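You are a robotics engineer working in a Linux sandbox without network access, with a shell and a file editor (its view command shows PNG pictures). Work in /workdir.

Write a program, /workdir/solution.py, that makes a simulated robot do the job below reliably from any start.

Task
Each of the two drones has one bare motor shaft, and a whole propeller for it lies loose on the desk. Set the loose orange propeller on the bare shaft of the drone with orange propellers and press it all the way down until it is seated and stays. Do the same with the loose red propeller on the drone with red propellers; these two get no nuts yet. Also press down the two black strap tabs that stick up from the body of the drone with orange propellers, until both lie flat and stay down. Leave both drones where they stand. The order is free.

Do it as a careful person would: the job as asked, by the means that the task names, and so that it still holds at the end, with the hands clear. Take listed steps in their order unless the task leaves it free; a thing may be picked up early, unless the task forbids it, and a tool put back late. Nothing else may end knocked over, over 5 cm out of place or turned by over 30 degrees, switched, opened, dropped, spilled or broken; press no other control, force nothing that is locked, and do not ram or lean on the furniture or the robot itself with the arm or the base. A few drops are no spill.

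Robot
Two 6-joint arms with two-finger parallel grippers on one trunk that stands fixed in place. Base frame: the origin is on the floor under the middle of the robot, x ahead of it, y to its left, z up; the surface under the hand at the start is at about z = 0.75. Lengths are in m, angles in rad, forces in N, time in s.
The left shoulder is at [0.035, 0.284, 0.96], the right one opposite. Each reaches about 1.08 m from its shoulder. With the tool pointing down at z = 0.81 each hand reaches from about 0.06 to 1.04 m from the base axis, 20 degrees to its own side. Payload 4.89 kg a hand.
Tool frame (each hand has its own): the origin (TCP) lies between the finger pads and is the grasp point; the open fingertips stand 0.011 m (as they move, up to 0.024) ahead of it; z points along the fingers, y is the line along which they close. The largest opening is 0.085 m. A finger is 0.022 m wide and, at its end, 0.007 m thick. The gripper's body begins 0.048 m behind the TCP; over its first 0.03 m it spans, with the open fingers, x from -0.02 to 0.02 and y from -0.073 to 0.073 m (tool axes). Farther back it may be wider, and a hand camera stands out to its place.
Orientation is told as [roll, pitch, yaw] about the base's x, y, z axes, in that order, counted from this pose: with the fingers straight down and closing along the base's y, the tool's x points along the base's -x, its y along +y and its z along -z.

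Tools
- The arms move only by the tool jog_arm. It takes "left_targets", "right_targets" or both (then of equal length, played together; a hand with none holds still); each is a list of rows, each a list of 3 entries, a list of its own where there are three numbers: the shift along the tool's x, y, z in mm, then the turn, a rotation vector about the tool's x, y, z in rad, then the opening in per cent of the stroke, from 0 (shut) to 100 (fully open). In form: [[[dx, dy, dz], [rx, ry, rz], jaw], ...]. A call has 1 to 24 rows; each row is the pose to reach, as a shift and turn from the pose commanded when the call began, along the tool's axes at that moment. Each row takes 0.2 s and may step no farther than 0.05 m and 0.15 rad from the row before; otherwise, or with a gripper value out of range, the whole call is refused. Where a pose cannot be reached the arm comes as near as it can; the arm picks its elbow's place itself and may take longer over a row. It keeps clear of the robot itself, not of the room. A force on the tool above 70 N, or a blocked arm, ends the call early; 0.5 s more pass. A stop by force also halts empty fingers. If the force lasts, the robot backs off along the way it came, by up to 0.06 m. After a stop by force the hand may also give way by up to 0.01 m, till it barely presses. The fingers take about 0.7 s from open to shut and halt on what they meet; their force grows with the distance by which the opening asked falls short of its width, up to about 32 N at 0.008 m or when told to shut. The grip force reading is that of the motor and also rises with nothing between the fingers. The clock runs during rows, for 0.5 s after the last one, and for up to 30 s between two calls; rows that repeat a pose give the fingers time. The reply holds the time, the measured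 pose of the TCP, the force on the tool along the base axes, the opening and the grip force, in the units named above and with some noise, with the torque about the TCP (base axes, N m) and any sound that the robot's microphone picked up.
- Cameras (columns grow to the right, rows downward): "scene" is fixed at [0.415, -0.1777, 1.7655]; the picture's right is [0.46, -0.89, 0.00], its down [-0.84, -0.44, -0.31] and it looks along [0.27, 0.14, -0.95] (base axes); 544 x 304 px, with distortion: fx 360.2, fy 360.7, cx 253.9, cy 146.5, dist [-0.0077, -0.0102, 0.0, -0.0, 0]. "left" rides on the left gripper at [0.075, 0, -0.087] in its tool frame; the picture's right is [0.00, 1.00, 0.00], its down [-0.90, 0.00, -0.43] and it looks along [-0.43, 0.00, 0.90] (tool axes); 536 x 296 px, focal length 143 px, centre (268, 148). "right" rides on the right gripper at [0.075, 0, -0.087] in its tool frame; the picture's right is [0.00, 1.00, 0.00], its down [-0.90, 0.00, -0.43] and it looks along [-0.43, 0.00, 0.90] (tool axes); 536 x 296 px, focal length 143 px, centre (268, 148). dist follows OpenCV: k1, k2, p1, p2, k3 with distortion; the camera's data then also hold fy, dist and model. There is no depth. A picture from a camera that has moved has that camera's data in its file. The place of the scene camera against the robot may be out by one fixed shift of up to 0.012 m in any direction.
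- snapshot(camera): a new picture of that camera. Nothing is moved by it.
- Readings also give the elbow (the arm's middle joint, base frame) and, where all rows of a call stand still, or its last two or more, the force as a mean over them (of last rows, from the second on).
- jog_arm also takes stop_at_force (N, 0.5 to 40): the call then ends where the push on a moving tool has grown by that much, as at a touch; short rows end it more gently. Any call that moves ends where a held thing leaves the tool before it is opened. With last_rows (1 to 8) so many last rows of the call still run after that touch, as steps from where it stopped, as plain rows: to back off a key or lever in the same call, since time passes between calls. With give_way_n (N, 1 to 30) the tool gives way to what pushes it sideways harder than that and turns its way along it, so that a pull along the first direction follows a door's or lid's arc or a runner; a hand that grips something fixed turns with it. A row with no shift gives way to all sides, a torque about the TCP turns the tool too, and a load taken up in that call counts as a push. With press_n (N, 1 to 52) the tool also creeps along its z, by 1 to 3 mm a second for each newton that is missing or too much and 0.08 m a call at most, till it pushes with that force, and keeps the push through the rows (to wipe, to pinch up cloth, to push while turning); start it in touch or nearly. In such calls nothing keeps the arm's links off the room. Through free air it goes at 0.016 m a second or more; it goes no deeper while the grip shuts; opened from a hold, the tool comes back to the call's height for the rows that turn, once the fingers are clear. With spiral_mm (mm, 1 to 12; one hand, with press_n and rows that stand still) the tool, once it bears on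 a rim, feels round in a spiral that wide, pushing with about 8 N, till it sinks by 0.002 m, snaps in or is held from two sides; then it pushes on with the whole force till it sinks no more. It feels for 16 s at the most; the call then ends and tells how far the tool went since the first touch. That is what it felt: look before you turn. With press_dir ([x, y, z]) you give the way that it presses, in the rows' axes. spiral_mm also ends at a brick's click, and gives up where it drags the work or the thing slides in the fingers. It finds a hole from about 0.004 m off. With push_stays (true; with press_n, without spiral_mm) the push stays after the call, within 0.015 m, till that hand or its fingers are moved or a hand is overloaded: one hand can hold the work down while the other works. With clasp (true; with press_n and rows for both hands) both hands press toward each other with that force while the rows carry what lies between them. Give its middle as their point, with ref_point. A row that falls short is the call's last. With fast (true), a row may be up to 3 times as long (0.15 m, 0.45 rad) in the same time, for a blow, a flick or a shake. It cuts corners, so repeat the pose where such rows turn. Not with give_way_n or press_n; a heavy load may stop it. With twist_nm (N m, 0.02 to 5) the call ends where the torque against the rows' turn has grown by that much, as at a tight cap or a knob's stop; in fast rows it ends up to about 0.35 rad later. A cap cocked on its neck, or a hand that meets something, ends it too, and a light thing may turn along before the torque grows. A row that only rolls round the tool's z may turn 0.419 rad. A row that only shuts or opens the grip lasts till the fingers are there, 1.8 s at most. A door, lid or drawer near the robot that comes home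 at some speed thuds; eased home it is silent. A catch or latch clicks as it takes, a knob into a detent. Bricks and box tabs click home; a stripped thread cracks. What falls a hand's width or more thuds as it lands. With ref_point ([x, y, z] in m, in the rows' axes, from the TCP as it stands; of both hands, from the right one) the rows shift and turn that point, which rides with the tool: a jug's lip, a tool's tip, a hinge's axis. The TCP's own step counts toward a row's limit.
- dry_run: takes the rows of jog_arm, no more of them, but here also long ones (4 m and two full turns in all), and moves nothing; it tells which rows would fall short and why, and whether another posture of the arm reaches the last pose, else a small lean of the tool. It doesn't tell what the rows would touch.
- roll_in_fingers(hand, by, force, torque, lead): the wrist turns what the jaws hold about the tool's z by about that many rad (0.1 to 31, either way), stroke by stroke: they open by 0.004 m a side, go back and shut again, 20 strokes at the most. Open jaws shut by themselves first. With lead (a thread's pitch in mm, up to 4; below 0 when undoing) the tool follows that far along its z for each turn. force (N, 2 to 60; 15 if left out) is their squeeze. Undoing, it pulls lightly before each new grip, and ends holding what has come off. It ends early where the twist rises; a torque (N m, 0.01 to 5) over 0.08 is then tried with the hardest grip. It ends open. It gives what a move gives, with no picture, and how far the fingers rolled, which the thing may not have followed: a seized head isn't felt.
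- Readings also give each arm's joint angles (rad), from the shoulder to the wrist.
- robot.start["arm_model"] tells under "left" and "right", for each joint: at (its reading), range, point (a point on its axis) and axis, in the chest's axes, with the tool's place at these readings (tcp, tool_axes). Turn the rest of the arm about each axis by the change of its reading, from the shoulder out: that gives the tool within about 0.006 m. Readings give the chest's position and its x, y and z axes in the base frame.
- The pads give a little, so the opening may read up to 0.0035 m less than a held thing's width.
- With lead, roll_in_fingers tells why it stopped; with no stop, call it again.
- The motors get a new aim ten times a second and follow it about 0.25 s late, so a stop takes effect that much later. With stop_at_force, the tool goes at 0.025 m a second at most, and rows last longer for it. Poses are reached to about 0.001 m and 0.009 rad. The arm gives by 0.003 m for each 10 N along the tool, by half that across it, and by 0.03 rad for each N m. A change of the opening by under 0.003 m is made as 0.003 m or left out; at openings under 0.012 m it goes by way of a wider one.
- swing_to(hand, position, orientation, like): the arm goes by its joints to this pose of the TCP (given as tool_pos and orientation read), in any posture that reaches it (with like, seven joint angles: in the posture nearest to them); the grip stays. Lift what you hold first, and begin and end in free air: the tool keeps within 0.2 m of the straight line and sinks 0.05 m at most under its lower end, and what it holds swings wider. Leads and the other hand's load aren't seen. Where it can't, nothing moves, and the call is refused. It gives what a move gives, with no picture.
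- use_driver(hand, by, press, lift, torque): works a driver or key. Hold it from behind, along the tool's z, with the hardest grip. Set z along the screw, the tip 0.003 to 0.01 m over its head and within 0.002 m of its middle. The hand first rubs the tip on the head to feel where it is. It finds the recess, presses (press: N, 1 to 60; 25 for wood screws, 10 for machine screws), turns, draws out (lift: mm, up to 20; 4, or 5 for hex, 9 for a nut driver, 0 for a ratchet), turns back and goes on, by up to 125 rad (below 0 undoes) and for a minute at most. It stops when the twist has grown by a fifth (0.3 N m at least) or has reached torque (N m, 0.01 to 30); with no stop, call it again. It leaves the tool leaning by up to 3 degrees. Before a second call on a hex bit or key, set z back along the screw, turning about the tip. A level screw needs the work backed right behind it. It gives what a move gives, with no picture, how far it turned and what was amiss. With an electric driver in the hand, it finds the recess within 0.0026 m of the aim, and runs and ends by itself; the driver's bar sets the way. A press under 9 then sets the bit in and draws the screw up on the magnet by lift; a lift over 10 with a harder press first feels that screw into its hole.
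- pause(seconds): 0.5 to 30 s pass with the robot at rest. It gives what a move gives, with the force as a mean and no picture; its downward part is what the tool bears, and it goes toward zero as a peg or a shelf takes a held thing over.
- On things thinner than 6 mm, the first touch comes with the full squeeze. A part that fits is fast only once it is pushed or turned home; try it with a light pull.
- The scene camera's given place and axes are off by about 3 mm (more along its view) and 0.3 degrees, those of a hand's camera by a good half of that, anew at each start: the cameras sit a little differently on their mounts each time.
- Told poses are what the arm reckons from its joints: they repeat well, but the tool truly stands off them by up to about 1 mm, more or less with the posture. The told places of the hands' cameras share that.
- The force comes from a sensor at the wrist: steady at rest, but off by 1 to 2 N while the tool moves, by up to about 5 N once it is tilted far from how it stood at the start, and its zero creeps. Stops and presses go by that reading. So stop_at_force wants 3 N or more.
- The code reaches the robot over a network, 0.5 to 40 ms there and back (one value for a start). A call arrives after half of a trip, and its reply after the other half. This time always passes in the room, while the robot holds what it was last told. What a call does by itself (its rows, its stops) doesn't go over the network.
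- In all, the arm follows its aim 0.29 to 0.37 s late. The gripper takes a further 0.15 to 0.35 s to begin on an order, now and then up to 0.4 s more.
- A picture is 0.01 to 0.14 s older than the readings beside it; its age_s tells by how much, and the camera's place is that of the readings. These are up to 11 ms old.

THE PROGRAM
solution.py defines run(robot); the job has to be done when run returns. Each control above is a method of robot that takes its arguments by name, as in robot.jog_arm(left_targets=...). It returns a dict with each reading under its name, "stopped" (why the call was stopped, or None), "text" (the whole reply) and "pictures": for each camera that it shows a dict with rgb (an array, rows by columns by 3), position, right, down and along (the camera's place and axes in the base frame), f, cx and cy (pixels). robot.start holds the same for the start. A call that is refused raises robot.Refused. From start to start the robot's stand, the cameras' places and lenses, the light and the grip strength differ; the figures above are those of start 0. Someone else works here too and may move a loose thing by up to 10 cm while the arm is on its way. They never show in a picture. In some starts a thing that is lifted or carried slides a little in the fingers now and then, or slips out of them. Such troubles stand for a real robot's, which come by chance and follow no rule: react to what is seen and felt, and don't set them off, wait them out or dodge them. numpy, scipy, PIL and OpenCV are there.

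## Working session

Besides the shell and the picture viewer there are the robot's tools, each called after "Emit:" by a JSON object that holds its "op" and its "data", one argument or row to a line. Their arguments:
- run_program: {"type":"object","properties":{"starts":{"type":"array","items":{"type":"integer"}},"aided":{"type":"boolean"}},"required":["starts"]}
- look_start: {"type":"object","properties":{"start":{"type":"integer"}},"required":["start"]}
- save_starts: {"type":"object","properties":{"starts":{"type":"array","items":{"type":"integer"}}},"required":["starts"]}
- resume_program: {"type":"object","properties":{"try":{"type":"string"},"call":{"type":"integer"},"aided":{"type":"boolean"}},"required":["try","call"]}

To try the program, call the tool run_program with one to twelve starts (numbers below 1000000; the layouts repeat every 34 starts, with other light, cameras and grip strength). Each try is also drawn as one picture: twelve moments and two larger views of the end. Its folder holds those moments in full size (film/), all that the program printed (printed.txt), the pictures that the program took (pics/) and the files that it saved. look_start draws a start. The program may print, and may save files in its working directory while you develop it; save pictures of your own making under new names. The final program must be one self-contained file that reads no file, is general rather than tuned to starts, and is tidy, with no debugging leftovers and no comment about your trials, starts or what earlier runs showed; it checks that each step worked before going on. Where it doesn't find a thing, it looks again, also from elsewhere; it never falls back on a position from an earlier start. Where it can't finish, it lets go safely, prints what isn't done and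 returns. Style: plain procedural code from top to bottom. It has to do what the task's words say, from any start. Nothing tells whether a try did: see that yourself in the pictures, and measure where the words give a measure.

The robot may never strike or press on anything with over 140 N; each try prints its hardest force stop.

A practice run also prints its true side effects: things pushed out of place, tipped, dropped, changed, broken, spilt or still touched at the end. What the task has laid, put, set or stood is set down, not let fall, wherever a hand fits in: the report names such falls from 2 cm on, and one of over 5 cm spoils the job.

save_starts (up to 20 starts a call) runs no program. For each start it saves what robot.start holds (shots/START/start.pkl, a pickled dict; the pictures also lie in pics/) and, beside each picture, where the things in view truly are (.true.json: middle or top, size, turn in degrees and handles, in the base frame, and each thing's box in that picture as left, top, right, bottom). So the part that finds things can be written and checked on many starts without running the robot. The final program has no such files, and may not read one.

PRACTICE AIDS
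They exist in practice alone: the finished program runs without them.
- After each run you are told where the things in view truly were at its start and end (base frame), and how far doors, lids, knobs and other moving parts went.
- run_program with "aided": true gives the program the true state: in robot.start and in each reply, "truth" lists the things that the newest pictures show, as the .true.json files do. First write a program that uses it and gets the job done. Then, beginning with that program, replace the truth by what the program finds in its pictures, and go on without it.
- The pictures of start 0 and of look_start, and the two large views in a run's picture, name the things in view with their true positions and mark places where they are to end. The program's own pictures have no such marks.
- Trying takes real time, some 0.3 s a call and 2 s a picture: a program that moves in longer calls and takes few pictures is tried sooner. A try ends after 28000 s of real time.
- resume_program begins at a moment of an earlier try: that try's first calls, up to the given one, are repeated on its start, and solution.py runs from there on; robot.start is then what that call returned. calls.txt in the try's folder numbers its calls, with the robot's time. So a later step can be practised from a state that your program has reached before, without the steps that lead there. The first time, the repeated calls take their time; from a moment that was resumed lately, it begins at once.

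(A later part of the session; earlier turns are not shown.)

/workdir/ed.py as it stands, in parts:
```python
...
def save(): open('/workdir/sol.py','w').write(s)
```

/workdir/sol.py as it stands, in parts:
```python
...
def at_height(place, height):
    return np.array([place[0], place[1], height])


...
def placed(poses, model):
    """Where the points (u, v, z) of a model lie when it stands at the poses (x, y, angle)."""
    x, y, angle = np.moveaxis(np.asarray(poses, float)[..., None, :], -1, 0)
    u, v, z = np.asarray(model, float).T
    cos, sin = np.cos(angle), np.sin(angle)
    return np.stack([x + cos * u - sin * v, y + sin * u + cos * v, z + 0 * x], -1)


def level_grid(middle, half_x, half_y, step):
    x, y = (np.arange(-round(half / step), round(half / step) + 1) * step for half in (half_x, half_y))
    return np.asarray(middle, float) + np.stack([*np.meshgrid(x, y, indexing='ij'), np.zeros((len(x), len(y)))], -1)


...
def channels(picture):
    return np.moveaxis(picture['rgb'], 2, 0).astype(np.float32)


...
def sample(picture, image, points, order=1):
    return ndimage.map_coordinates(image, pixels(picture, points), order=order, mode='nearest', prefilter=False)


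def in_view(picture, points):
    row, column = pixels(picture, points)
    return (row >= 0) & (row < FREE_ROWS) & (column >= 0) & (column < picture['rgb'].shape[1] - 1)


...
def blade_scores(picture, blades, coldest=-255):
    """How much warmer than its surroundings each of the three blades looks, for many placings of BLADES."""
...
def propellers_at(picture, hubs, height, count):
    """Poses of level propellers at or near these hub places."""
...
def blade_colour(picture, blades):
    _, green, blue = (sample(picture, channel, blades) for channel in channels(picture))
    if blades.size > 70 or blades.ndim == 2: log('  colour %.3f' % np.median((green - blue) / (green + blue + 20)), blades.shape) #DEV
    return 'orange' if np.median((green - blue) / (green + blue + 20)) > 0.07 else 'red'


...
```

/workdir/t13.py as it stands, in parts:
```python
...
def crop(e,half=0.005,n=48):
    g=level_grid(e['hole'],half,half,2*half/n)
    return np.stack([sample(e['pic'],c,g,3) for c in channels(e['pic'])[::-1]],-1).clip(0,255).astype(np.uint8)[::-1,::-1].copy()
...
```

View /workdir/runs/058_start45/film.png

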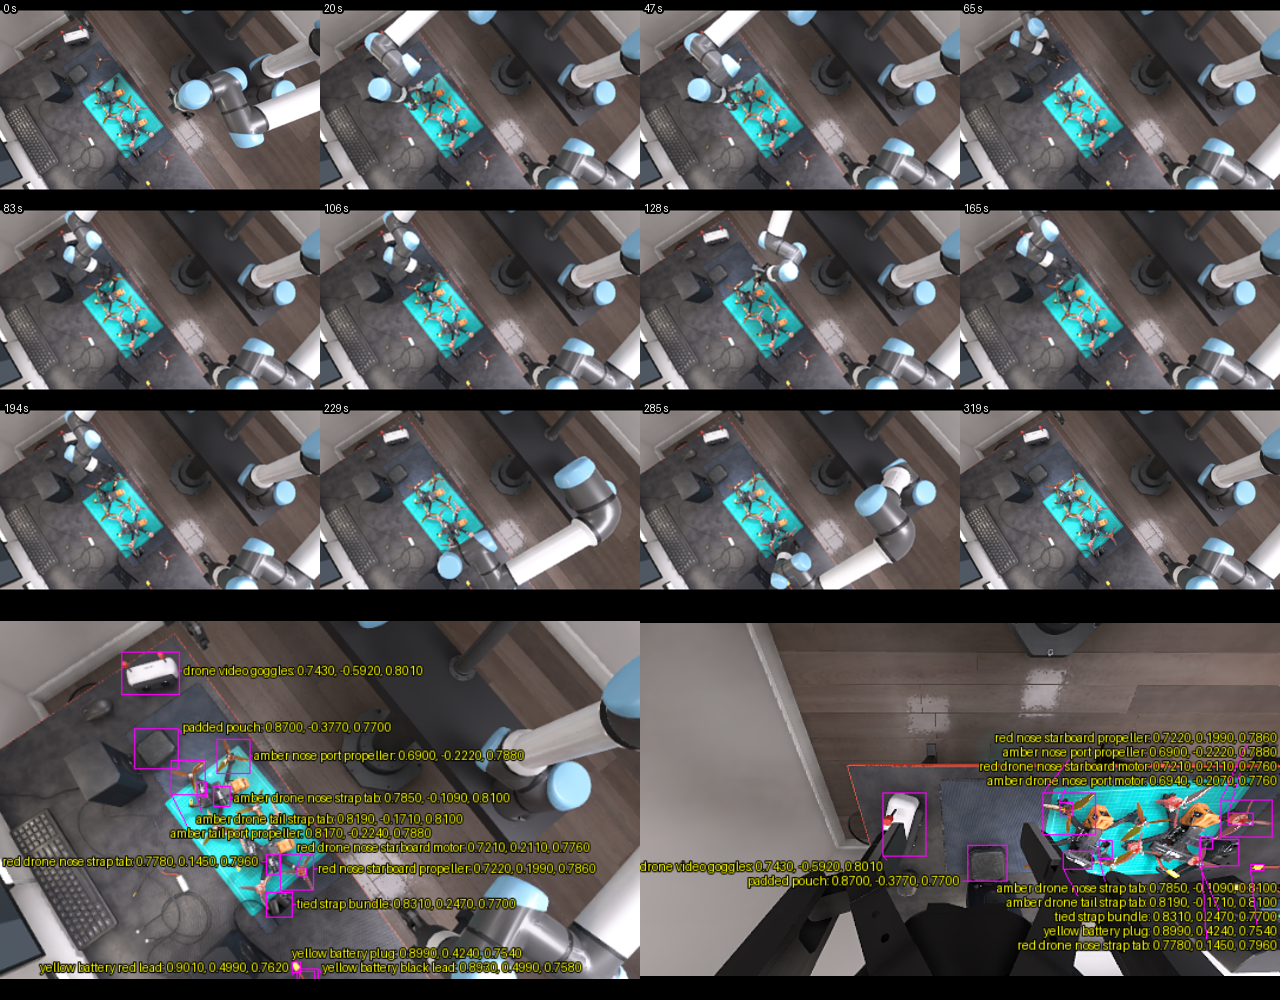

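Emit:
{"op": "run_program", "data": {
  "starts": [49,50,51,52,53,54]
}}

```text
start 49: the program ran to its end; ended at 176 s after 113 calls; force stops 0; side effects: none; picture: runs/059_start49/film.png
truly, at the start (base frame, m): amber drone nose port motor middle [0.695, -0.205, 0.776], turned to -0.0 degrees (shut 0.0, open 360.0); red drone nose starboard motor middle [0.715, 0.209, 0.776], turned to 0.0 degrees (shut 0.0, open 360.0); amber drone nose strap tab middle [0.789, -0.075, 0.808], turned to 70.0 degrees (shut 0.0, open 70.0); amber drone tail strap tab middle [0.814, -0.201, 0.817], turned to 70.0 degrees (shut 0.0, open 70.0); amber nose port propeller middle [0.7, -0.396, 0.757], turned -90.0 degrees; red drone nose strap tab middle [0.777, 0.147, 0.796], turned to -0.0 degrees (shut 0.0, open 70.0); red drone nose battery strap middle [0.772, 0.122, 0.79], slid to -0.0 (shut -0.003, open 0.003); red nose starboard propeller middle [0.713, 0.371, 0.754], turned -90.0 degrees; red tail starboard propeller middle [0.844, 0.199, 0.786], turned -90.0 degrees; red-propeller drone middle [0.767, 0.109, 0.777], turned -99.0 degrees; tied strap bundle middle [0.831, 0.247, 0.77], turned -88.0 degrees; red drone tail battery strap middle [0.811, 0.09, 0.792], slid to -0.0 (shut -0.003, open 0.003); red drone tail starboard motor middle [0.847, 0.187, 0.776], turned to -0.3 degrees (shut 0.0, open 360.0); red nose port propeller middle [0.69, 0.019, 0.786], turned -89.0 degrees; red drone tail strap tab middle [0.807, 0.065, 0.797], turned to -0.0 degrees (shut 0.0, open 70.0); red drone nose port motor middle [0.686, 0.031, 0.775], turned to 0.3 degrees (shut 0.0, open 360.0)
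truly, at the end (base frame, m): amber drone nose port motor middle [0.696, -0.207, 0.774], turned to -5.2 degrees (shut 0.0, open 360.0); red drone nose starboard motor middle [0.716, 0.209, 0.776], turned to 1.6 degrees (shut 0.0, open 360.0); amber drone nose strap tab middle [0.782, -0.106, 0.811], turned to -0.0 degrees (shut 0.0, open 70.0); amber drone tail strap tab middle [0.819, -0.166, 0.812], turned to -0.0 degrees (shut 0.0, open 70.0); drone video goggles middle [0.743, -0.592, 0.801], turned -20.0 degrees; amber nose port propeller middle [0.692, -0.222, 0.786], turned -102.0 degrees; red nose starboard propeller middle [0.716, 0.198, 0.786], turned -52.0 degrees; padded pouch middle [0.87, -0.377, 0.77]; propeller nut middle [0.829, -0.225, 0.798], turned -88.0 degrees; amber tail port propeller middle [0.82, -0.219, 0.79], turned -88.0 degrees; tied strap bundle middle [0.831, 0.247, 0.77], turned -88.0 degrees; yellow battery black lead middle [0.893, 0.499, 0.758]; amber drone tail port motor middle [0.83, -0.225, 0.778], turned to -0.0 degrees (shut 0.0, open 360.0); yellow battery red lead middle [0.901, 0.499, 0.762]; yellow battery plug middle [0.899, 0.424, 0.754], turned -180.0 degrees; red drone nose strap tab middle [0.777, 0.147, 0.796], turned to -0.0 degrees (shut 0.0, open 70.0)
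truly, parts that move: amber drone nose port motor turns from 0 (shut) to 360 (open) degrees: -0 at the start, -5.2 to -0 on the way, -5.2 at the end; red drone nose starboard motor turns from 0 (shut) to 360 (open) degrees: 0 at the start, 0 to 1.6 on the way, 1.6 at the end; amber drone nose strap tab turns from 0 (shut) to 70 (open) degrees: 70 at the start, -0 to 70 on the way, -0 at the end; amber drone tail strap tab turns from 0 (shut) to 70 (open) degrees: 70 at the start, -0 to 70 on the way, -0 at the end; red drone nose strap tab turns from 0 (shut) to 70 (open) degrees: -0 at the start, -0 to -0 on the way, -0 at the end; red drone nose battery strap slides from -3 (shut) to 3 (open) mm: -0 at the start, -0 to -0 on the way, -0 at the end; red drone tail battery strap slides from -3 (shut) to 3 (open) mm: -0 at the start, -0.1 to -0 on the way, -0.1 at the end; red drone tail starboard motor turns from 0 (shut) to 360 (open) degrees: -0.3 at the start, -0.3 to 0.3 on the way, 0.3 at the end
Both propellers are seated and both tabs lie flat.

start 50: the program ran to its end; ended at 177 s after 114 calls; force stops 0; side effects: none; picture: runs/059_start50/film.png
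truly, at the start (base frame, m): amber drone nose port motor middle [0.745, -0.255, 0.776], turned to -0.0 degrees (shut 0.0, open 360.0); red drone nose starboard motor middle [0.765, 0.159, 0.776], turned to 0.0 degrees (shut 0.0, open 360.0); amber drone nose strap tab middle [0.839, -0.125, 0.808], turned to 70.0 degrees (shut 0.0, open 70.0); amber drone tail strap tab middle [0.864, -0.251, 0.817], turned to 70.0 degrees (shut 0.0, open 70.0); red nose port propeller middle [0.74, -0.031, 0.786], turned -89.0 degrees; red drone nose strap tab middle [0.827, 0.097, 0.796], turned to -0.0 degrees (shut 0.0, open 70.0); red drone nose port motor middle [0.736, -0.019, 0.775], turned to 0.3 degrees (shut 0.0, open 360.0); amber nose port propeller middle [0.75, -0.446, 0.757], turned -90.0 degrees; red drone nose battery strap middle [0.822, 0.072, 0.79], slid to -0.0 (shut -0.003, open 0.003); red-propeller drone middle [0.817, 0.059, 0.777], turned -99.0 degrees; amber drone nose battery strap middle [0.831, -0.18, 0.797], slid to -0.0 (shut -0.003, open 0.003); amber-propeller drone middle [0.825, -0.176, 0.777], turned -99.0 degrees; red nose starboard propeller middle [0.763, 0.321, 0.754], turned -90.0 degrees; red drone tail battery strap middle [0.861, 0.04, 0.792], slid to -0.0 (shut -0.003, open 0.003); amber nose starboard propeller middle [0.777, -0.062, 0.788], turned -90.0 degrees; red drone tail strap tab middle [0.857, 0.015, 0.797], turned to -0.0 degrees (shut 0.0, open 70.0)
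truly, at the end (base frame, m): amber drone nose port motor middle [0.746, -0.257, 0.774], turned to -1.9 degrees (shut 0.0, open 360.0); red drone nose starboard motor middle [0.766, 0.159, 0.776], turned to -0.8 degrees (shut 0.0, open 360.0); amber drone nose strap tab middle [0.832, -0.156, 0.811], turned to -0.0 degrees (shut 0.0, open 70.0); amber drone tail strap tab middle [0.869, -0.217, 0.812], turned to -0.0 degrees (shut 0.0, open 70.0); amber nose port propeller middle [0.742, -0.272, 0.786], turned -101.0 degrees; drone video goggles middle [0.793, -0.642, 0.801], turned -20.0 degrees; amber tail port propeller middle [0.869, -0.269, 0.79], turned -88.0 degrees; red nose starboard propeller middle [0.766, 0.148, 0.786], turned -53.0 degrees; amber drone tail port motor middle [0.879, -0.276, 0.778], turned to -0.0 degrees (shut 0.0, open 360.0); padded pouch middle [0.92, -0.427, 0.77]; amber drone nose battery strap middle [0.83, -0.179, 0.798], slid to 0.0003 (shut -0.003, open 0.003); amber-propeller drone middle [0.824, -0.175, 0.778], turned -97.0 degrees
truly, parts that move: amber drone nose port motor turns from 0 (shut) to 360 (open) degrees: -0 at the start, -1.9 to -0 on the way, -1.9 at the end; red drone nose starboard motor turns from 0 (shut) to 360 (open) degrees: 0 at the start, -0.8 to 1.2 on the way, -0.8 at the end; amber drone nose strap tab turns from 0 (shut) to 70 (open) degrees: 70 at the start, -0 to 70 on the way, -0 at the end; amber drone tail strap tab turns from 0 (shut) to 70 (open) degrees: 70 at the start, -0 to 70 on the way, -0 at the end; red drone nose strap tab turns from 0 (shut) to 70 (open) degrees: -0 at the start, -0 to -0 on the way, -0 at the end; red drone nose port motor turns from 0 (shut) to 360 (open)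 degrees: 0.3 at the start, 0.3 to 0.3 on the way, 0.3 at the end; red drone nose battery strap slides from -3 (shut) to 3 (open) mm: -0 at the start, -0 to -0 on the way, -0 at the end; amber drone nose battery strap slides from -3 (shut) to 3 (open) mm: -0 at the start, -0 to 0.3 on the way, 0.3 at the end
Both propellers are seated and both tabs lie flat.

start 51: the program ran to its end; ended at 154 s after 94 calls; force stops 0; side effects: none; picture: runs/059_start51/film.png
truly, at the start (base frame, m): amber drone nose port motor middle [0.695, -0.155, 0.776], turned to -0.0 degrees (shut 0.0, open 360.0); red drone nose starboard motor middle [0.715, 0.259, 0.776], turned to 0.0 degrees (shut 0.0, open 360.0); amber drone nose strap tab middle [0.789, -0.025, 0.808], turned to 70.0 degrees (shut 0.0, open 70.0); amber drone tail strap tab middle [0.814, -0.151, 0.817], turned to 70.0 degrees (shut 0.0, open 70.0); red drone nose strap tab middle [0.777, 0.197, 0.796], turned to -0.0 degrees (shut 0.0, open 70.0); red drone nose battery strap middle [0.772, 0.172, 0.79], slid to -0.0 (shut -0.003, open 0.003); red tail starboard propeller middle [0.845, 0.249, 0.786], turned -90.0 degrees; tied strap bundle middle [0.831, 0.297, 0.77], turned -88.0 degrees; red-propeller drone middle [0.767, 0.159, 0.777], turned -99.0 degrees; red drone tail starboard motor middle [0.847, 0.237, 0.776], turned to -0.3 degrees (shut 0.0, open 360.0); red nose starboard propeller middle [0.713, 0.421, 0.754], turned -90.0 degrees; red drone tail battery strap middle [0.812, 0.14, 0.792], slid to -0.0 (shut -0.003, open 0.003); red drone tail strap tab middle [0.807, 0.115, 0.797], turned to -0.0 degrees (shut 0.0, open 70.0); amber nose port propeller middle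 [0.7, -0.346, 0.757], turned -90.0 degrees; red drone power socket middle [0.865, 0.149, 0.807], turned to 8.0 degrees (shut -15.0, open 45.0); red nose port propeller middle [0.69, 0.069, 0.786], turned -89.0 degrees
truly, at the end (base frame, m): amber drone nose port motor middle [0.696, -0.157, 0.774], turned to -1.1 degrees (shut 0.0, open 360.0); red drone nose starboard motor middle [0.716, 0.259, 0.776], turned to 0.6 degrees (shut 0.0, open 360.0); amber drone nose strap tab middle [0.783, -0.056, 0.811], turned to -0.0 degrees (shut 0.0, open 70.0); amber drone tail strap tab middle [0.819, -0.117, 0.812], turned to -0.0 degrees (shut 0.0, open 70.0); drone video goggles middle [0.743, -0.542, 0.801], turned -20.0 degrees; red nose starboard propeller middle [0.717, 0.248, 0.786], turned -49.0 degrees; tied strap bundle middle [0.831, 0.297, 0.77], turned -89.0 degrees; red drone nose strap tab middle [0.777, 0.197, 0.796], turned to -0.0 degrees (shut 0.0, open 70.0); amber nose port propeller middle [0.692, -0.172, 0.786], turned -102.0 degrees; padded pouch middle [0.87, -0.327, 0.77]; red drone nose battery strap middle [0.772, 0.172, 0.79], slid to -0.0 (shut -0.003, open 0.003); red tail starboard propeller middle [0.845, 0.248, 0.786], turned -90.0 degrees; yellow battery plug middle [0.899, 0.474, 0.754], turned -180.0 degrees; yellow battery black lead middle [0.893, 0.548, 0.758]; red drone tail starboard motor middle [0.848, 0.235, 0.776], turned to 1.0 degrees (shut 0.0, open 360.0); red-propeller drone middle [0.766, 0.159, 0.777], turned -100.0 degrees
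truly, parts that move: amber drone nose port motor turns from 0 (shut) to 360 (open) degrees: -0 at the start, -1.3 to -0 on the way, -1.1 at the end; red drone nose starboard motor turns from 0 (shut) to 360 (open) degrees: 0 at the start, 0 to 0.8 on the way, 0.6 at the end; amber drone nose strap tab turns from 0 (shut) to 70 (open) degrees: 70 at the start, -0 to 70 on the way, -0 at the end; amber drone tail strap tab turns from 0 (shut) to 70 (open) degrees: 70 at the start, -0 to 70 on the way, -0 at the end; red drone nose strap tab turns from 0 (shut) to 70 (open) degrees: -0 at the start, -0 to -0 on the way, -0 at the end; red drone nose battery strap slides from -3 (shut) to 3 (open) mm: -0 at the start, -0 to -0 on the way, -0 at the end; red drone tail starboard motor turns from 0 (shut) to 360 (open) degrees: -0.3 at the start, -0.3 to 1 on the way, 1 at the end; red drone tail battery strap slides from -3 (shut) to 3 (open) mm: -0 at the start, -0 to -0 on the way, -0 at the end
Both propellers are seated and both tabs lie flat.

start 52: the program ran to its end; ended at 152 s after 91 calls; force stops 0; side effects: none; picture: runs/059_start52/film.png
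truly, at the start (base frame, m): amber drone nose port motor middle [0.745, -0.205, 0.776], turned to -0.0 degrees (shut 0.0, open 360.0); red drone nose starboard motor middle [0.765, 0.209, 0.776], turned to 0.0 degrees (shut 0.0, open 360.0); amber drone nose strap tab middle [0.839, -0.075, 0.808], turned to 70.0 degrees (shut 0.0, open 70.0); amber drone tail strap tab middle [0.864, -0.201, 0.817], turned to 70.0 degrees (shut 0.0, open 70.0); amber nose port propeller middle [0.75, -0.396, 0.757], turned -90.0 degrees; amber tail port propeller middle [0.868, -0.221, 0.788], turned -90.0 degrees; amber drone tail port motor middle [0.877, -0.228, 0.776], turned to -0.0 degrees (shut 0.0, open 360.0); amber drone nose battery strap middle [0.831, -0.13, 0.797], slid to -0.0 (shut -0.003, open 0.003); padded pouch middle [0.92, -0.377, 0.77]; amber drone tail battery strap middle [0.873, -0.146, 0.797], slid to -0.0 (shut -0.003, open 0.003); red nose port propeller middle [0.74, 0.019, 0.786], turned -89.0 degrees; amber-propeller drone middle [0.825, -0.126, 0.777], turned -99.0 degrees; drone video goggles middle [0.793, -0.592, 0.801], turned -20.0 degrees; red drone nose port motor middle [0.736, 0.031, 0.775], turned to 0.3 degrees (shut 0.0, open 360.0); amber drone power socket middle [0.921, -0.149, 0.805], turned to 32.0 degrees (shut -15.0, open 45.0); amber drone power wires middle [0.91, -0.141, 0.787], turned to -0.0 degrees (shut -10.0, open 10.0)
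truly, at the end (base frame, m): amber drone nose port motor middle [0.747, -0.206, 0.774], turned to -1.6 degrees (shut 0.0, open 360.0); red drone nose starboard motor middle [0.767, 0.21, 0.776], turned to 1.3 degrees (shut 0.0, open 360.0); amber drone nose strap tab middle [0.833, -0.105, 0.811], turned to -0.0 degrees (shut 0.0, open 70.0); amber drone tail strap tab middle [0.869, -0.166, 0.812], turned to -0.0 degrees (shut 0.0, open 70.0); drone video goggles middle [0.793, -0.592, 0.801], turned -20.0 degrees; amber nose port propeller middle [0.742, -0.221, 0.786], turned -102.0 degrees; red nose starboard propeller middle [0.766, 0.198, 0.786], turned -58.0 degrees; padded pouch middle [0.92, -0.377, 0.77]; propeller nut middle [0.879, -0.225, 0.798], turned -88.0 degrees; amber tail port propeller middle [0.87, -0.219, 0.79], turned -88.0 degrees
truly, parts that move: amber drone nose port motor turns from 0 (shut) to 360 (open) degrees: -0 at the start, -1.6 to 0.1 on the way, -1.6 at the end; red drone nose starboard motor turns from 0 (shut) to 360 (open) degrees: 0 at the start, 0 to 1.3 on the way, 1.3 at the end; amber drone nose strap tab turns from 0 (shut) to 70 (open) degrees: 70 at the start, -0 to 70 on the way, -0 at the end; amber drone tail strap tab turns from 0 (shut) to 70 (open) degrees: 70 at the start, -0 to 70 on the way, -0 at the end; amber drone tail port motor turns from 0 (shut) to 360 (open) degrees: -0 at the start, -0 to -0 on the way, -0 at the end; amber drone nose battery strap slides from -3 (shut) to 3 (open) mm: -0 at the start, -0 to 0.2 on the way, 0.2 at the end; amber drone tail battery strap slides from -3 (shut) to 3 (open) mm: -0 at the start, -0 to 0.2 on the way, 0.2 at the end; red drone nose port motor turns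 from 0 (shut) to 360 (open) degrees: 0.3 at the start, 0.3 to 0.3 on the way, 0.3 at the end
Both propellers are seated and both tabs lie flat.

start 53: the program ran to its end; ended at 164 s after 102 calls; force stops 0; side effects: none; picture: runs/059_start53/film.png
truly, at the start (base frame, m): amber drone nose port motor middle [0.695, -0.205, 0.776], turned to -0.0 degrees (shut 0.0, open 360.0); red drone nose starboard motor middle [0.715, 0.209, 0.776], turned to 0.0 degrees (shut 0.0, open 360.0); amber drone nose strap tab middle [0.789, -0.075, 0.808], turned to 70.0 degrees (shut 0.0, open 70.0); amber drone tail strap tab middle [0.814, -0.201, 0.817], turned to 70.0 degrees (shut 0.0, open 70.0); amber nose port propeller middle [0.7, -0.396, 0.757], turned -90.0 degrees; amber drone nose battery strap middle [0.781, -0.13, 0.797], slid to -0.0 (shut -0.003, open 0.003); amber tail port propeller middle [0.818, -0.221, 0.788], turned -90.0 degrees; red drone nose strap tab middle [0.777, 0.147, 0.796], turned to -0.0 degrees (shut 0.0, open 70.0); red nose port propeller middle [0.69, 0.019, 0.786], turned -89.0 degrees; amber drone tail battery strap middle [0.823, -0.146, 0.797], slid to -0.0 (shut -0.003, open 0.003); amber-propeller drone middle [0.775, -0.126, 0.777], turned -99.0 degrees; red drone nose battery strap middle [0.772, 0.122, 0.79], slid to -0.0 (shut -0.003, open 0.003); red drone nose port motor middle [0.686, 0.031, 0.775], turned to 0.3 degrees (shut 0.0, open 360.0); red-propeller drone middle [0.767, 0.109, 0.777], turned -99.0 degrees; amber drone power socket middle [0.871, -0.149, 0.805], turned to 32.0 degrees (shut -15.0, open 45.0); amber nose starboard propeller middle [0.727, -0.012, 0.788], turned -90.0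 degrees
truly, at the end (base frame, m): amber drone nose port motor middle [0.695, -0.207, 0.774], turned to 1.9 degrees (shut 0.0, open 360.0); red drone nose starboard motor middle [0.717, 0.209, 0.776], turned to 0.9 degrees (shut 0.0, open 360.0); amber drone nose strap tab middle [0.782, -0.107, 0.811], turned to -0.0 degrees (shut 0.0, open 70.0); amber drone tail strap tab middle [0.819, -0.168, 0.812], turned to -0.0 degrees (shut 0.0, open 70.0); drone video goggles middle [0.743, -0.592, 0.801], turned -20.0 degrees; amber nose port propeller middle [0.692, -0.222, 0.786], turned -101.0 degrees; red nose starboard propeller middle [0.716, 0.198, 0.786], turned -54.0 degrees; padded pouch middle [0.87, -0.377, 0.77]; propeller nut middle [0.828, -0.227, 0.798], turned -89.0 degrees; amber tail port propeller middle [0.819, -0.22, 0.79], turned -89.0 degrees; yellow battery black lead middle [0.893, 0.498, 0.758]; tied strap bundle middle [0.831, 0.247, 0.77], turned -88.0 degrees; amber drone tail port motor middle [0.829, -0.227, 0.778], turned to -0.0 degrees (shut 0.0, open 360.0); yellow battery red lead middle [0.901, 0.499, 0.762]; yellow battery plug middle [0.899, 0.424, 0.754], turned -180.0 degrees; red drone nose strap tab middle [0.777, 0.147, 0.796], turned to -0.0 degrees (shut 0.0, open 70.0)
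truly, parts that move: amber drone nose port motor turns from 0 (shut) to 360 (open) degrees: -0 at the start, -0 to 2.2 on the way, 1.9 at the end; red drone nose starboard motor turns from 0 (shut) to 360 (open) degrees: 0 at the start, 0 to 1 on the way, 0.9 at the end; amber drone nose strap tab turns from 0 (shut) to 70 (open) degrees: 70 at the start, -0 to 70 on the way, -0 at the end; amber drone tail strap tab turns from 0 (shut) to 70 (open) degrees: 70 at the start, -0 to 70 on the way, -0 at the end; amber drone nose battery strap slides from -3 (shut) to 3 (open) mm: -0 at the start, -0 to 0.1 on the way, 0.1 at the end; red drone nose strap tab turns from 0 (shut) to 70 (open) degrees: -0 at the start, -0 to -0 on the way, -0 at the end; amber drone tail battery strap slides from -3 (shut) to 3 (open) mm: -0 at the start, -0 to 0.7 on the way, 0.7 at the end; red drone nose battery strap slides from -3 (shut) to 3 (open) mm: -0 at the start, -0 to -0 on the way, -0 at the end
Both propellers are seated and both tabs lie flat.

start 54: the program ran to its end; ended at 172 s after 96 calls; force stops 0; side effects: none; picture: runs/059_start54/film.png
truly, at the start (base frame, m): amber drone nose port motor middle [0.695, -0.155, 0.776], turned to -0.0 degrees (shut 0.0, open 360.0); red drone nose starboard motor middle [0.715, 0.259, 0.776], turned to 0.0 degrees (shut 0.0, open 360.0); amber drone nose strap tab middle [0.789, -0.025, 0.808], turned to 70.0 degrees (shut 0.0, open 70.0); amber drone tail strap tab middle [0.814, -0.151, 0.817], turned to 70.0 degrees (shut 0.0, open 70.0); amber nose port propeller middle [0.7, -0.346, 0.757], turned -90.0 degrees; drone video goggles middle [0.743, -0.542, 0.801], turned -20.0 degrees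; red drone nose strap tab middle [0.777, 0.197, 0.796], turned to -0.0 degrees (shut 0.0, open 70.0); padded pouch middle [0.87, -0.327, 0.77]; red drone nose battery strap middle [0.772, 0.172, 0.79], slid to -0.0 (shut -0.003, open 0.003); propeller nut middle [0.686, 0.081, 0.793], turned -89.0 degrees; red nose port propeller middle [0.69, 0.069, 0.786], turned -89.0 degrees; red-propeller drone middle [0.767, 0.159, 0.777], turned -99.0 degrees; amber tail port propeller middle [0.818, -0.171, 0.788], turned -90.0 degrees; red drone nose port motor middle [0.686, 0.081, 0.775], turned to 0.3 degrees (shut 0.0, open 360.0); red drone tail battery strap middle [0.811, 0.14, 0.792], slid to -0.0 (shut -0.003, open 0.003); amber drone tail port motor middle [0.827, -0.178, 0.776], turned to -0.0 degrees (shut 0.0, open 360.0)
truly, at the end (base frame, m): amber drone nose port motor middle [0.695, -0.156, 0.774], turned to -4.9 degrees (shut 0.0, open 360.0); red drone nose starboard motor middle [0.716, 0.26, 0.776], turned to 0.2 degrees (shut 0.0, open 360.0); amber drone nose strap tab middle [0.782, -0.056, 0.811], turned to -0.0 degrees (shut 0.0, open 70.0); amber drone tail strap tab middle [0.819, -0.117, 0.812], turned to -0.0 degrees (shut 0.0, open 70.0); drone video goggles middle [0.743, -0.542, 0.801], turned -20.0 degrees; red nose starboard propeller middle [0.716, 0.249, 0.786], turned -52.0 degrees; tied strap bundle middle [0.831, 0.297, 0.77], turned -88.0 degrees; red drone nose strap tab middle [0.776, 0.197, 0.796], turned to -0.0 degrees (shut 0.0, open 70.0); amber nose port propeller middle [0.692, -0.172, 0.786], turned -101.0 degrees; padded pouch middle [0.87, -0.327, 0.77]; red drone nose battery strap middle [0.772, 0.172, 0.79], slid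 to -0.0 (shut -0.003, open 0.003); red tail starboard propeller middle [0.845, 0.248, 0.786], turned -90.0 degrees; yellow battery plug middle [0.899, 0.474, 0.754], turned -180.0 degrees; yellow battery black lead middle [0.893, 0.549, 0.758]; red drone tail starboard motor middle [0.848, 0.236, 0.776], turned to 0.7 degrees (shut 0.0, open 360.0); red-propeller drone middle [0.766, 0.159, 0.777], turned -100.0 degrees
truly, parts that move: amber drone nose port motor turns from 0 (shut) to 360 (open) degrees: -0 at the start, -4.9 to -0 on the way, -4.9 at the end; red drone nose starboard motor turns from 0 (shut) to 360 (open) degrees: 0 at the start, 0 to 0.7 on the way, 0.2 at the end; amber drone nose strap tab turns from 0 (shut) to 70 (open) degrees: 70 at the start, -0 to 70 on the way, -0 at the end; amber drone tail strap tab turns from 0 (shut) to 70 (open) degrees: 70 at the start, -0 to 70 on the way, -0 at the end; red drone nose strap tab turns from 0 (shut) to 70 (open) degrees: -0 at the start, -0 to -0 on the way, -0 at the end; red drone nose battery strap slides from -3 (shut) to 3 (open) mm: -0 at the start, -0 to -0 on the way, -0 at the end; red drone nose port motor turns from 0 (shut) to 360 (open) degrees: 0.3 at the start, 0.3 to 0.3 on the way, 0.3 at the end; red drone tail battery strap slides from -3 (shut) to 3 (open) mm: -0 at the start, -0 to -0 on the way, -0 at the end
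Both propellers are seated and both tabs lie flat.
```

```bash
cd /workdir && ls runs/058_start44/pics | head -8; python - <<'E'
import glob,json,os,numpy as np
from PIL import Image,ImageDraw
for s in (44,45,46,48):
    fs=sorted(f for f in glob.glob(f'runs/058_start{s}/pics/*.png') if not os.path.basename(f).startswith('000'))
    print(s,len(fs))
    W,H=200,150
    cols=8
    rows=(len(fs)+cols-1)//cols
    sheet=Image.new('RGB',(cols*W,rows*H))
    for i,f in enumerate(fs):
        im=Image.open(f).convert('RGB').crop((268-120,30,268+120,210)).resize((W,H))
        ImageDraw.Draw(im).text((2,2),os.path.basename(f)[:-4],fill=(255,255,0))
        sheet.paste(im,((i%cols)*W,(i//cols)*H))
    sheet.save(f'sheet_{s}.png')
E
```

```text
000_left.json
000_left.png
000_right.json
000_right.png
000_scene.json
000_scene.png
004_right.json
004_right.png
44 43
45 46
46 38
48 57
```

View /workdir/sheet_44.png

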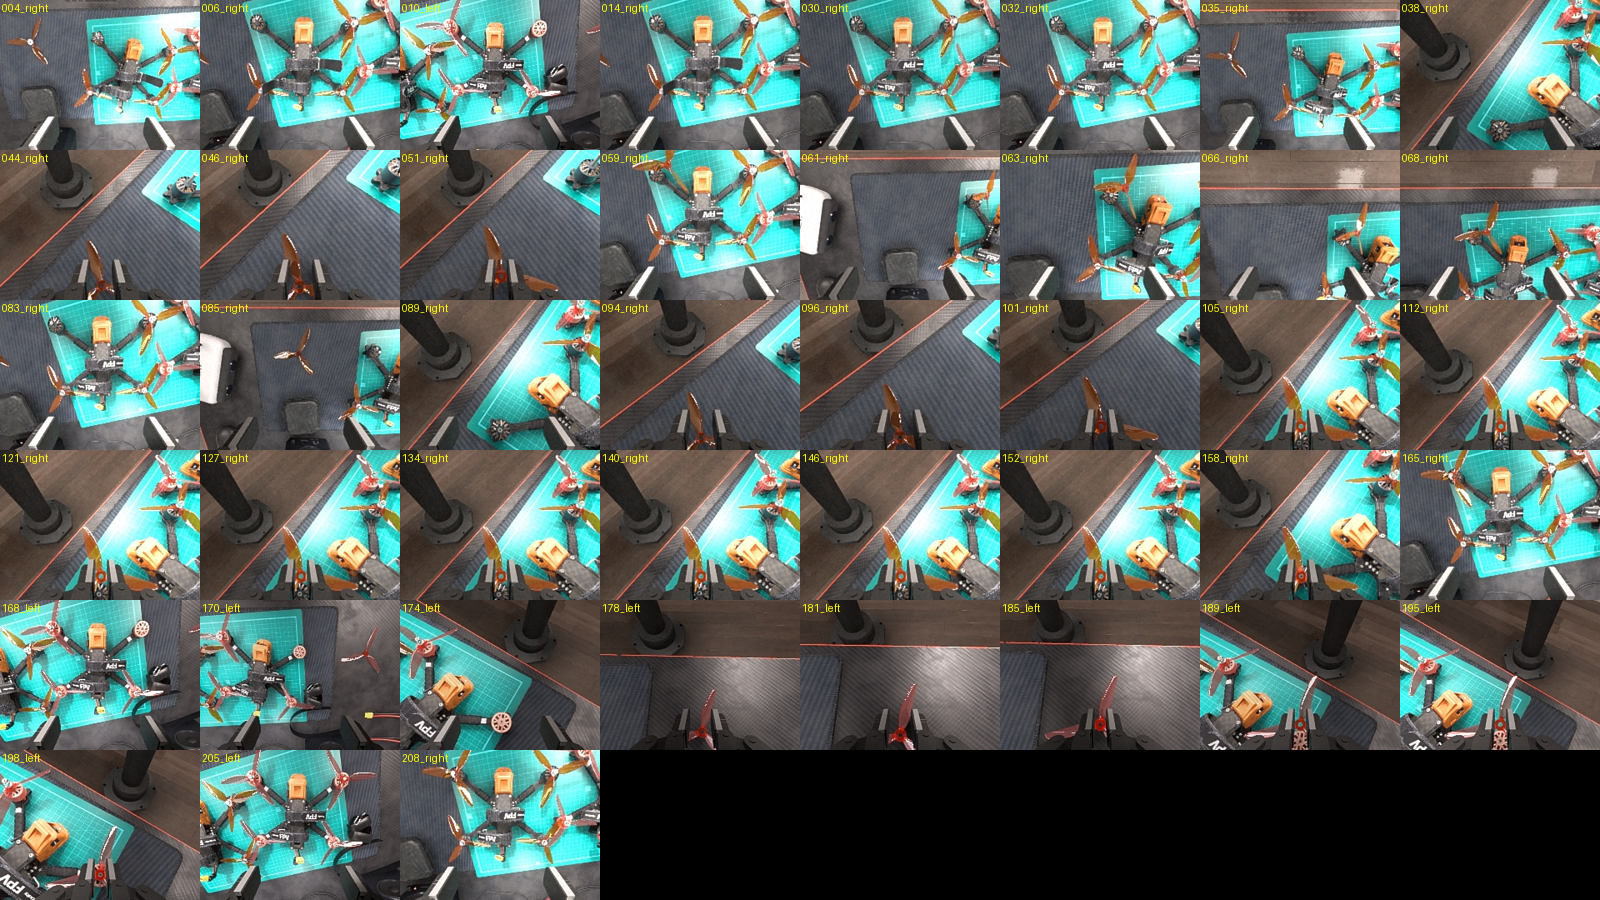

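View /workdir/sheet_45.png

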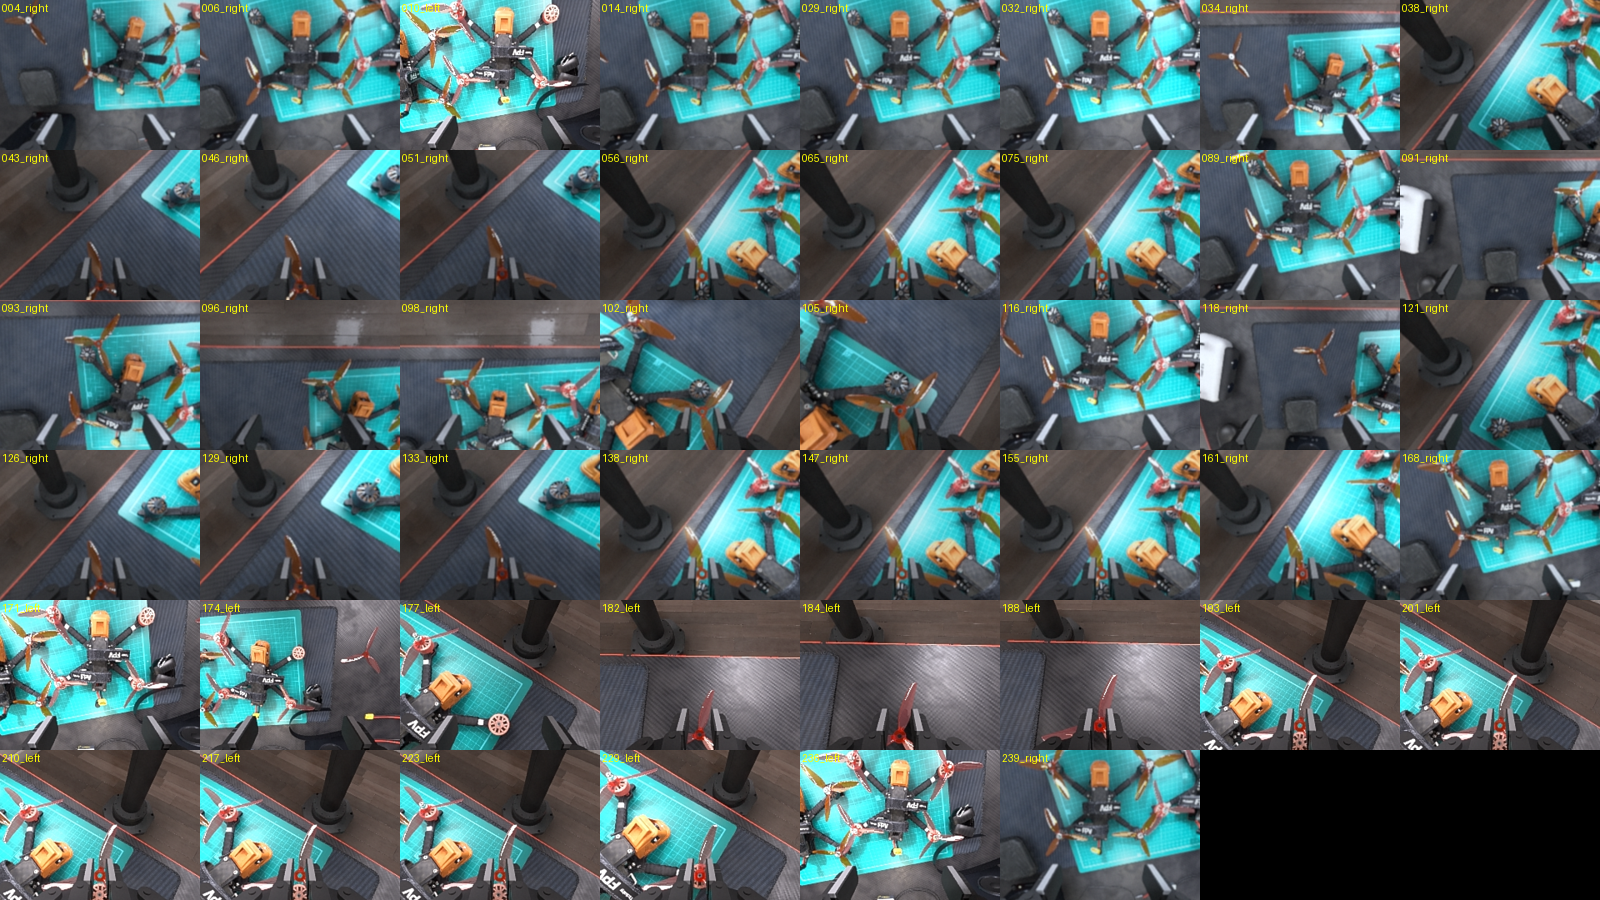

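View /workdir/sheet_46.png

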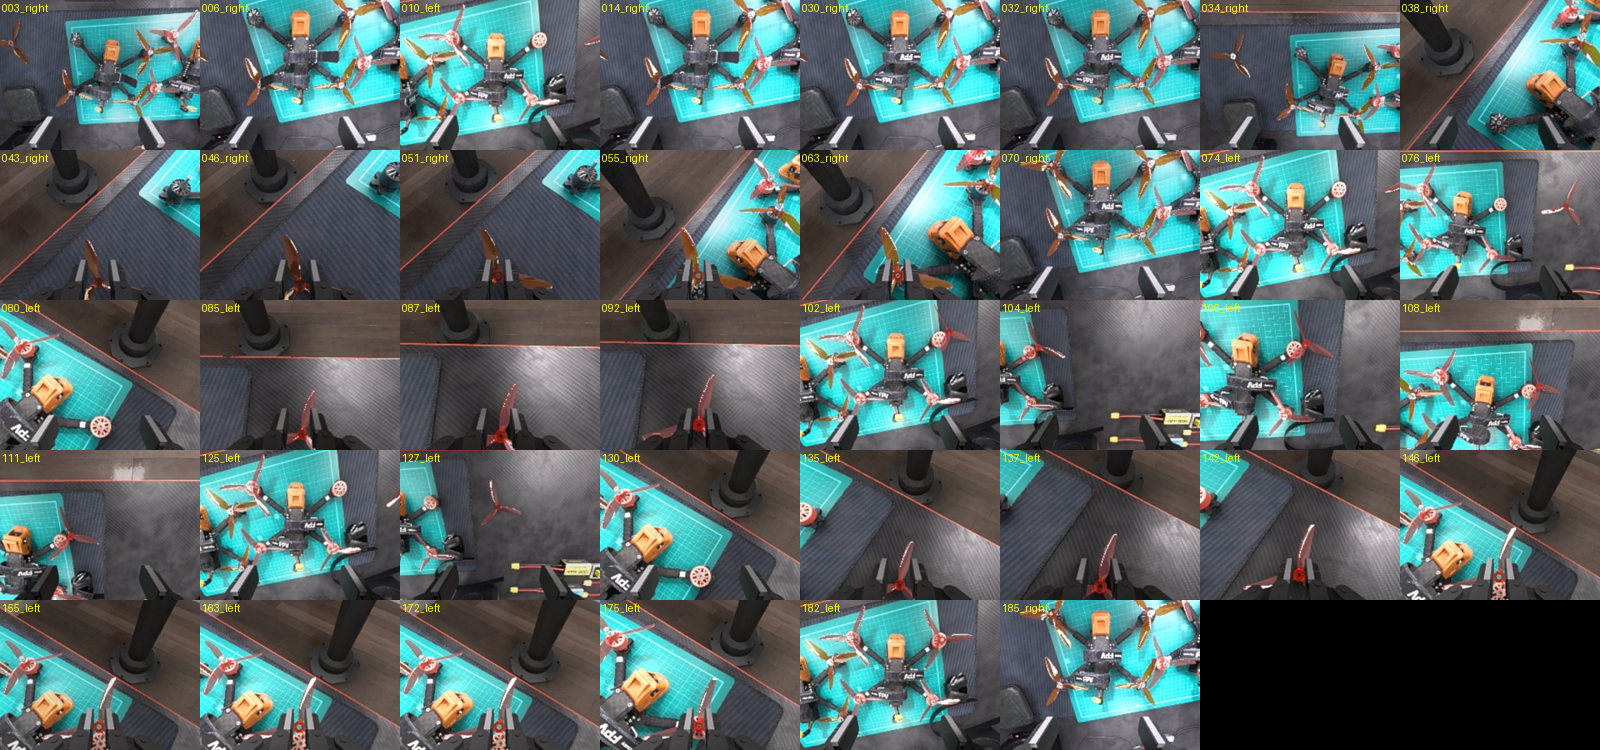

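View /workdir/sheet_48.png

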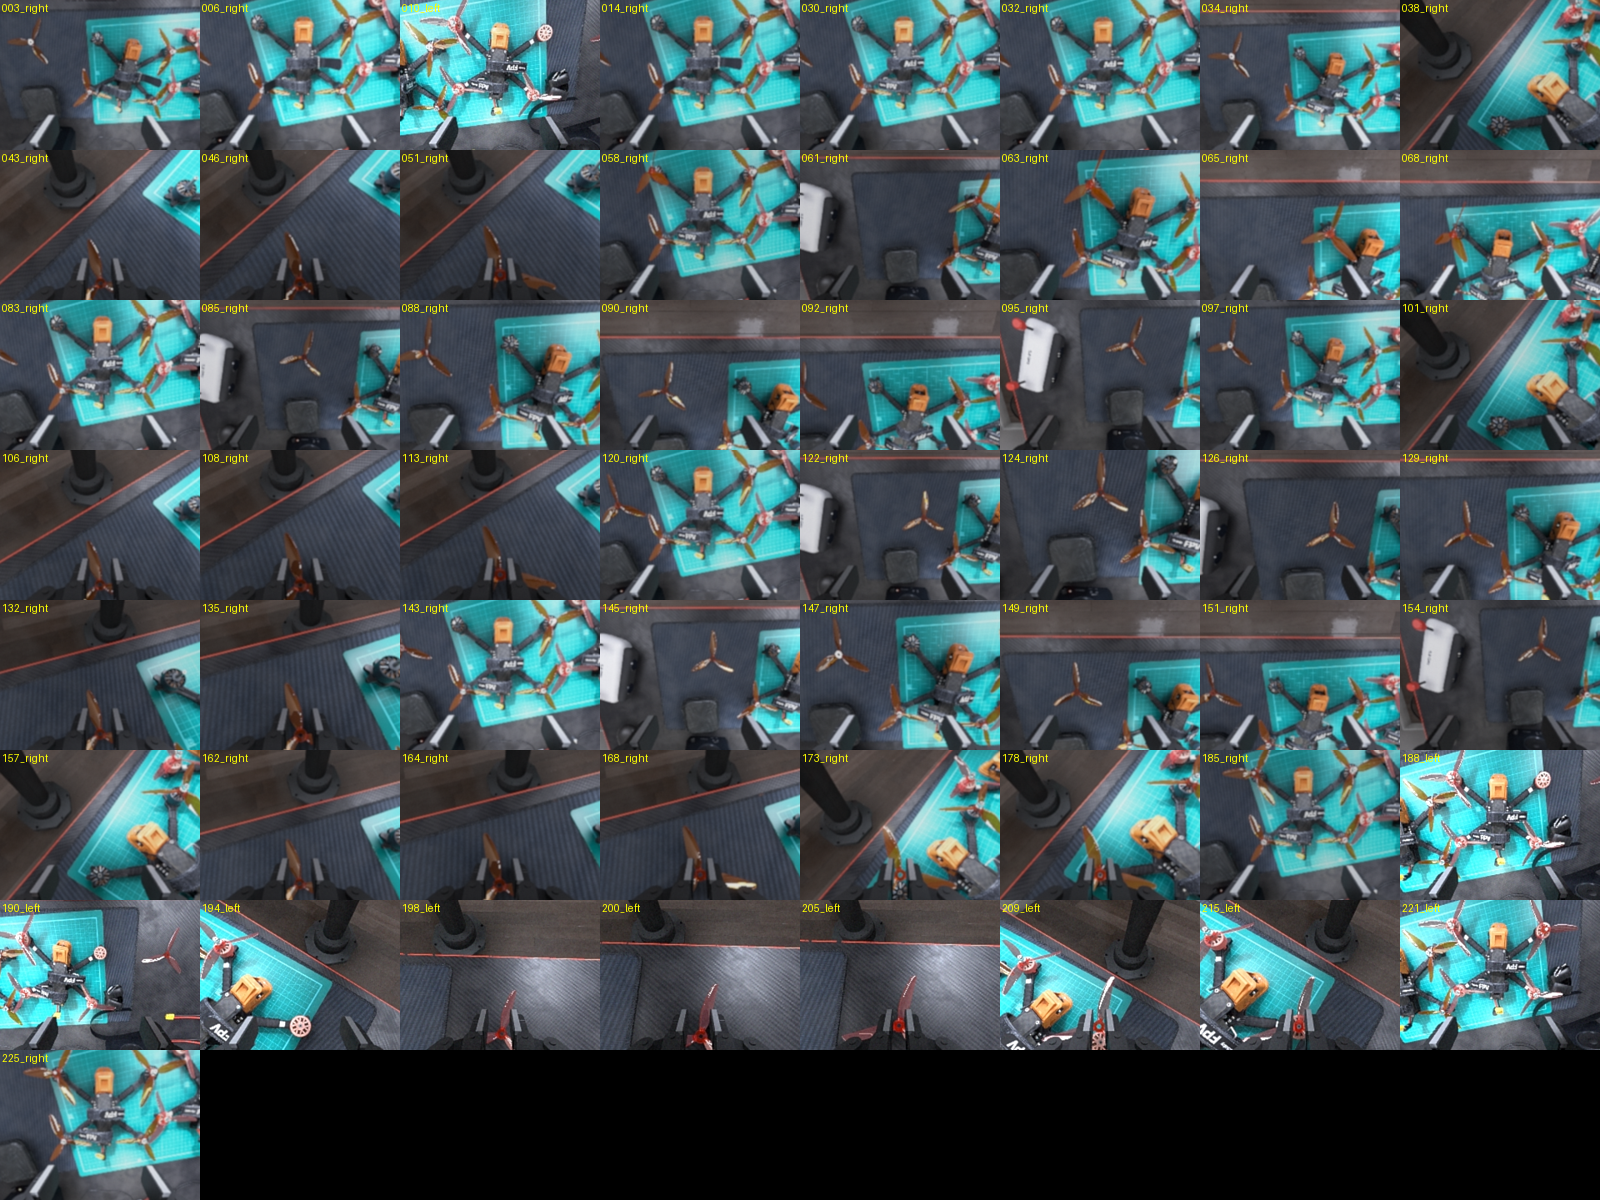

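```bash
cd /workdir && cat runs/058_start48/pics/085_right.json | head -c 600; echo; cat > chk48.py <<'E'
import json,numpy as np,solution as S,cv2
from PIL import Image
def load(p):
    d=json.load(open(p+'.json'))
    d={k:(np.array(v) if isinstance(v,list) else v) for k,v in d.items()}
    d['rgb']=np.array(Image.open(p+'.png').convert('RGB'))
    return d
if __name__=='__main__':
  for n in ('034','085','095','097','122','145','154'):
    pic=load(f'runs/058_start48/pics/{n}_right')
    red,green,_=S.channels(pic)
    cam=pic['position']
    grid=S.level_grid(S.at_height(cam,S.LOOSE_HEIGHT),0.25,0.45,0.004)
    redness=cv2.blur(S.sample(pic,red-green,grid),(7,7))
    likely=grid[(redness>cv2.blur(redness,(31,31))+4)&S.in_view(pic,grid)]
    likely=likely[(likely[:,1]<-0.28)&(likely[:,1]>-0.5)]
    f=S.propellers_at(pic,likely,S.LOOSE_HEIGHT,2)
    for pose,sc in f:
        bl=S.placed(pose,S.BLADES+S.LOOSE_HEIGHT*S.UP)
        _,g,b=(S.sample(pic,c,bl) for c in S.channels(pic))
        print(n,np.round(pose,3),round(sc,2),S.blade_colour(pic,bl),round(float(np.median((g-b)/(g+b+20))),3),np.round(S.blade_scores(pic,bl[None]),2))
E
python chk48.py
python - <<'E'
import glob,os
from PIL import Image,ImageDraw
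runs=[(58,43),(58,47),(59,49),(59,50),(59,51),(59,52),(59,53),(59,54)]
W,H=84,63
sheet=Image.new('RGB',(23*W,8*H))
for r,(n,s) in enumerate(runs):
    fs=sorted(f for f in glob.glob(f'/workdir/runs/0{n}_start{s}/pics/*.png') if not os.path.basename(f).startswith('000'))
    print(s,len(fs))
    for i,f in enumerate(fs[-23:]):
        sheet.paste(Image.open(f).convert('RGB').crop((148,30,388,210)).resize((W,H),Image.LANCZOS),(i*W,r*H))
    ImageDraw.Draw(sheet).text((2,r*H+2),str(s),fill=(255,255,0))
sheet.save('/workdir/sheet_rest.png')
E
```

```text
{"position": [0.7514, -0.382, 1.0814], "right": [0.0007, 1.0, -0.0056], "down": [0.9376, 0.0013, 0.3478], "along": [0.3478, -0.0055, -0.9376], "f": 142.9, "cx": 268.0, "cy": 148.0, "age_s": 0.044}
034 [ 0.751 -0.382  0.515] 0.85 orange 0.094 [[0.83 0.87 0.9 ]]
034 [ 0.653 -0.375  0.475] 0.14 red 0.015 [[ 0.09 -0.01  0.8 ]]
085 [ 0.759 -0.374  0.711] 0.88 red 0.066 [[0.91 0.87 0.93]]
085 [ 0.785 -0.366  1.08 ] 0.17 red -0.017 [[0.59 0.39 0.01]]
095 [ 0.759 -0.374  0.711] 0.89 red 0.067 [[0.92 0.88 0.94]]
095 [ 0.803 -0.331  1.834] 0.14 red -0.075 [[-0.01  0.89  0.  ]]
097 [ 0.759 -0.374  0.711] 0.87 orange 0.107 [[0.87 0.85 0.93]]
097 [ 0.734 -0.353  1.188] 0.15 red -0.049 [[-0.02  0.39  0.61]]
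122 [ 0.786 -0.318  1.015] 0.95 orange 0.071 [[0.95 0.96 0.97]]
122 [ 0.814 -0.368 -0.025] 0.15 red -0.07 [[-0.01  0.95  0.  ]]
145 [ 0.764 -0.348  1.027] 0.94 red 0.06 [[0.95 0.94 0.95]]
145 [ 0.667 -0.354  0.152] 0.23 red 0.013 [[0.55 0.08 0.5 ]]
154 [ 0.764 -0.349  1.021] 0.9 orange 0.08 [[0.93 0.89 0.9 ]]
154 [ 0.791 -0.401 -0.056] 0.15 red -0.073 [[0.01 0.9  0.  ]]
43 26
47 24
49 27
50 27
51 24
52 24
53 25
54 24
```

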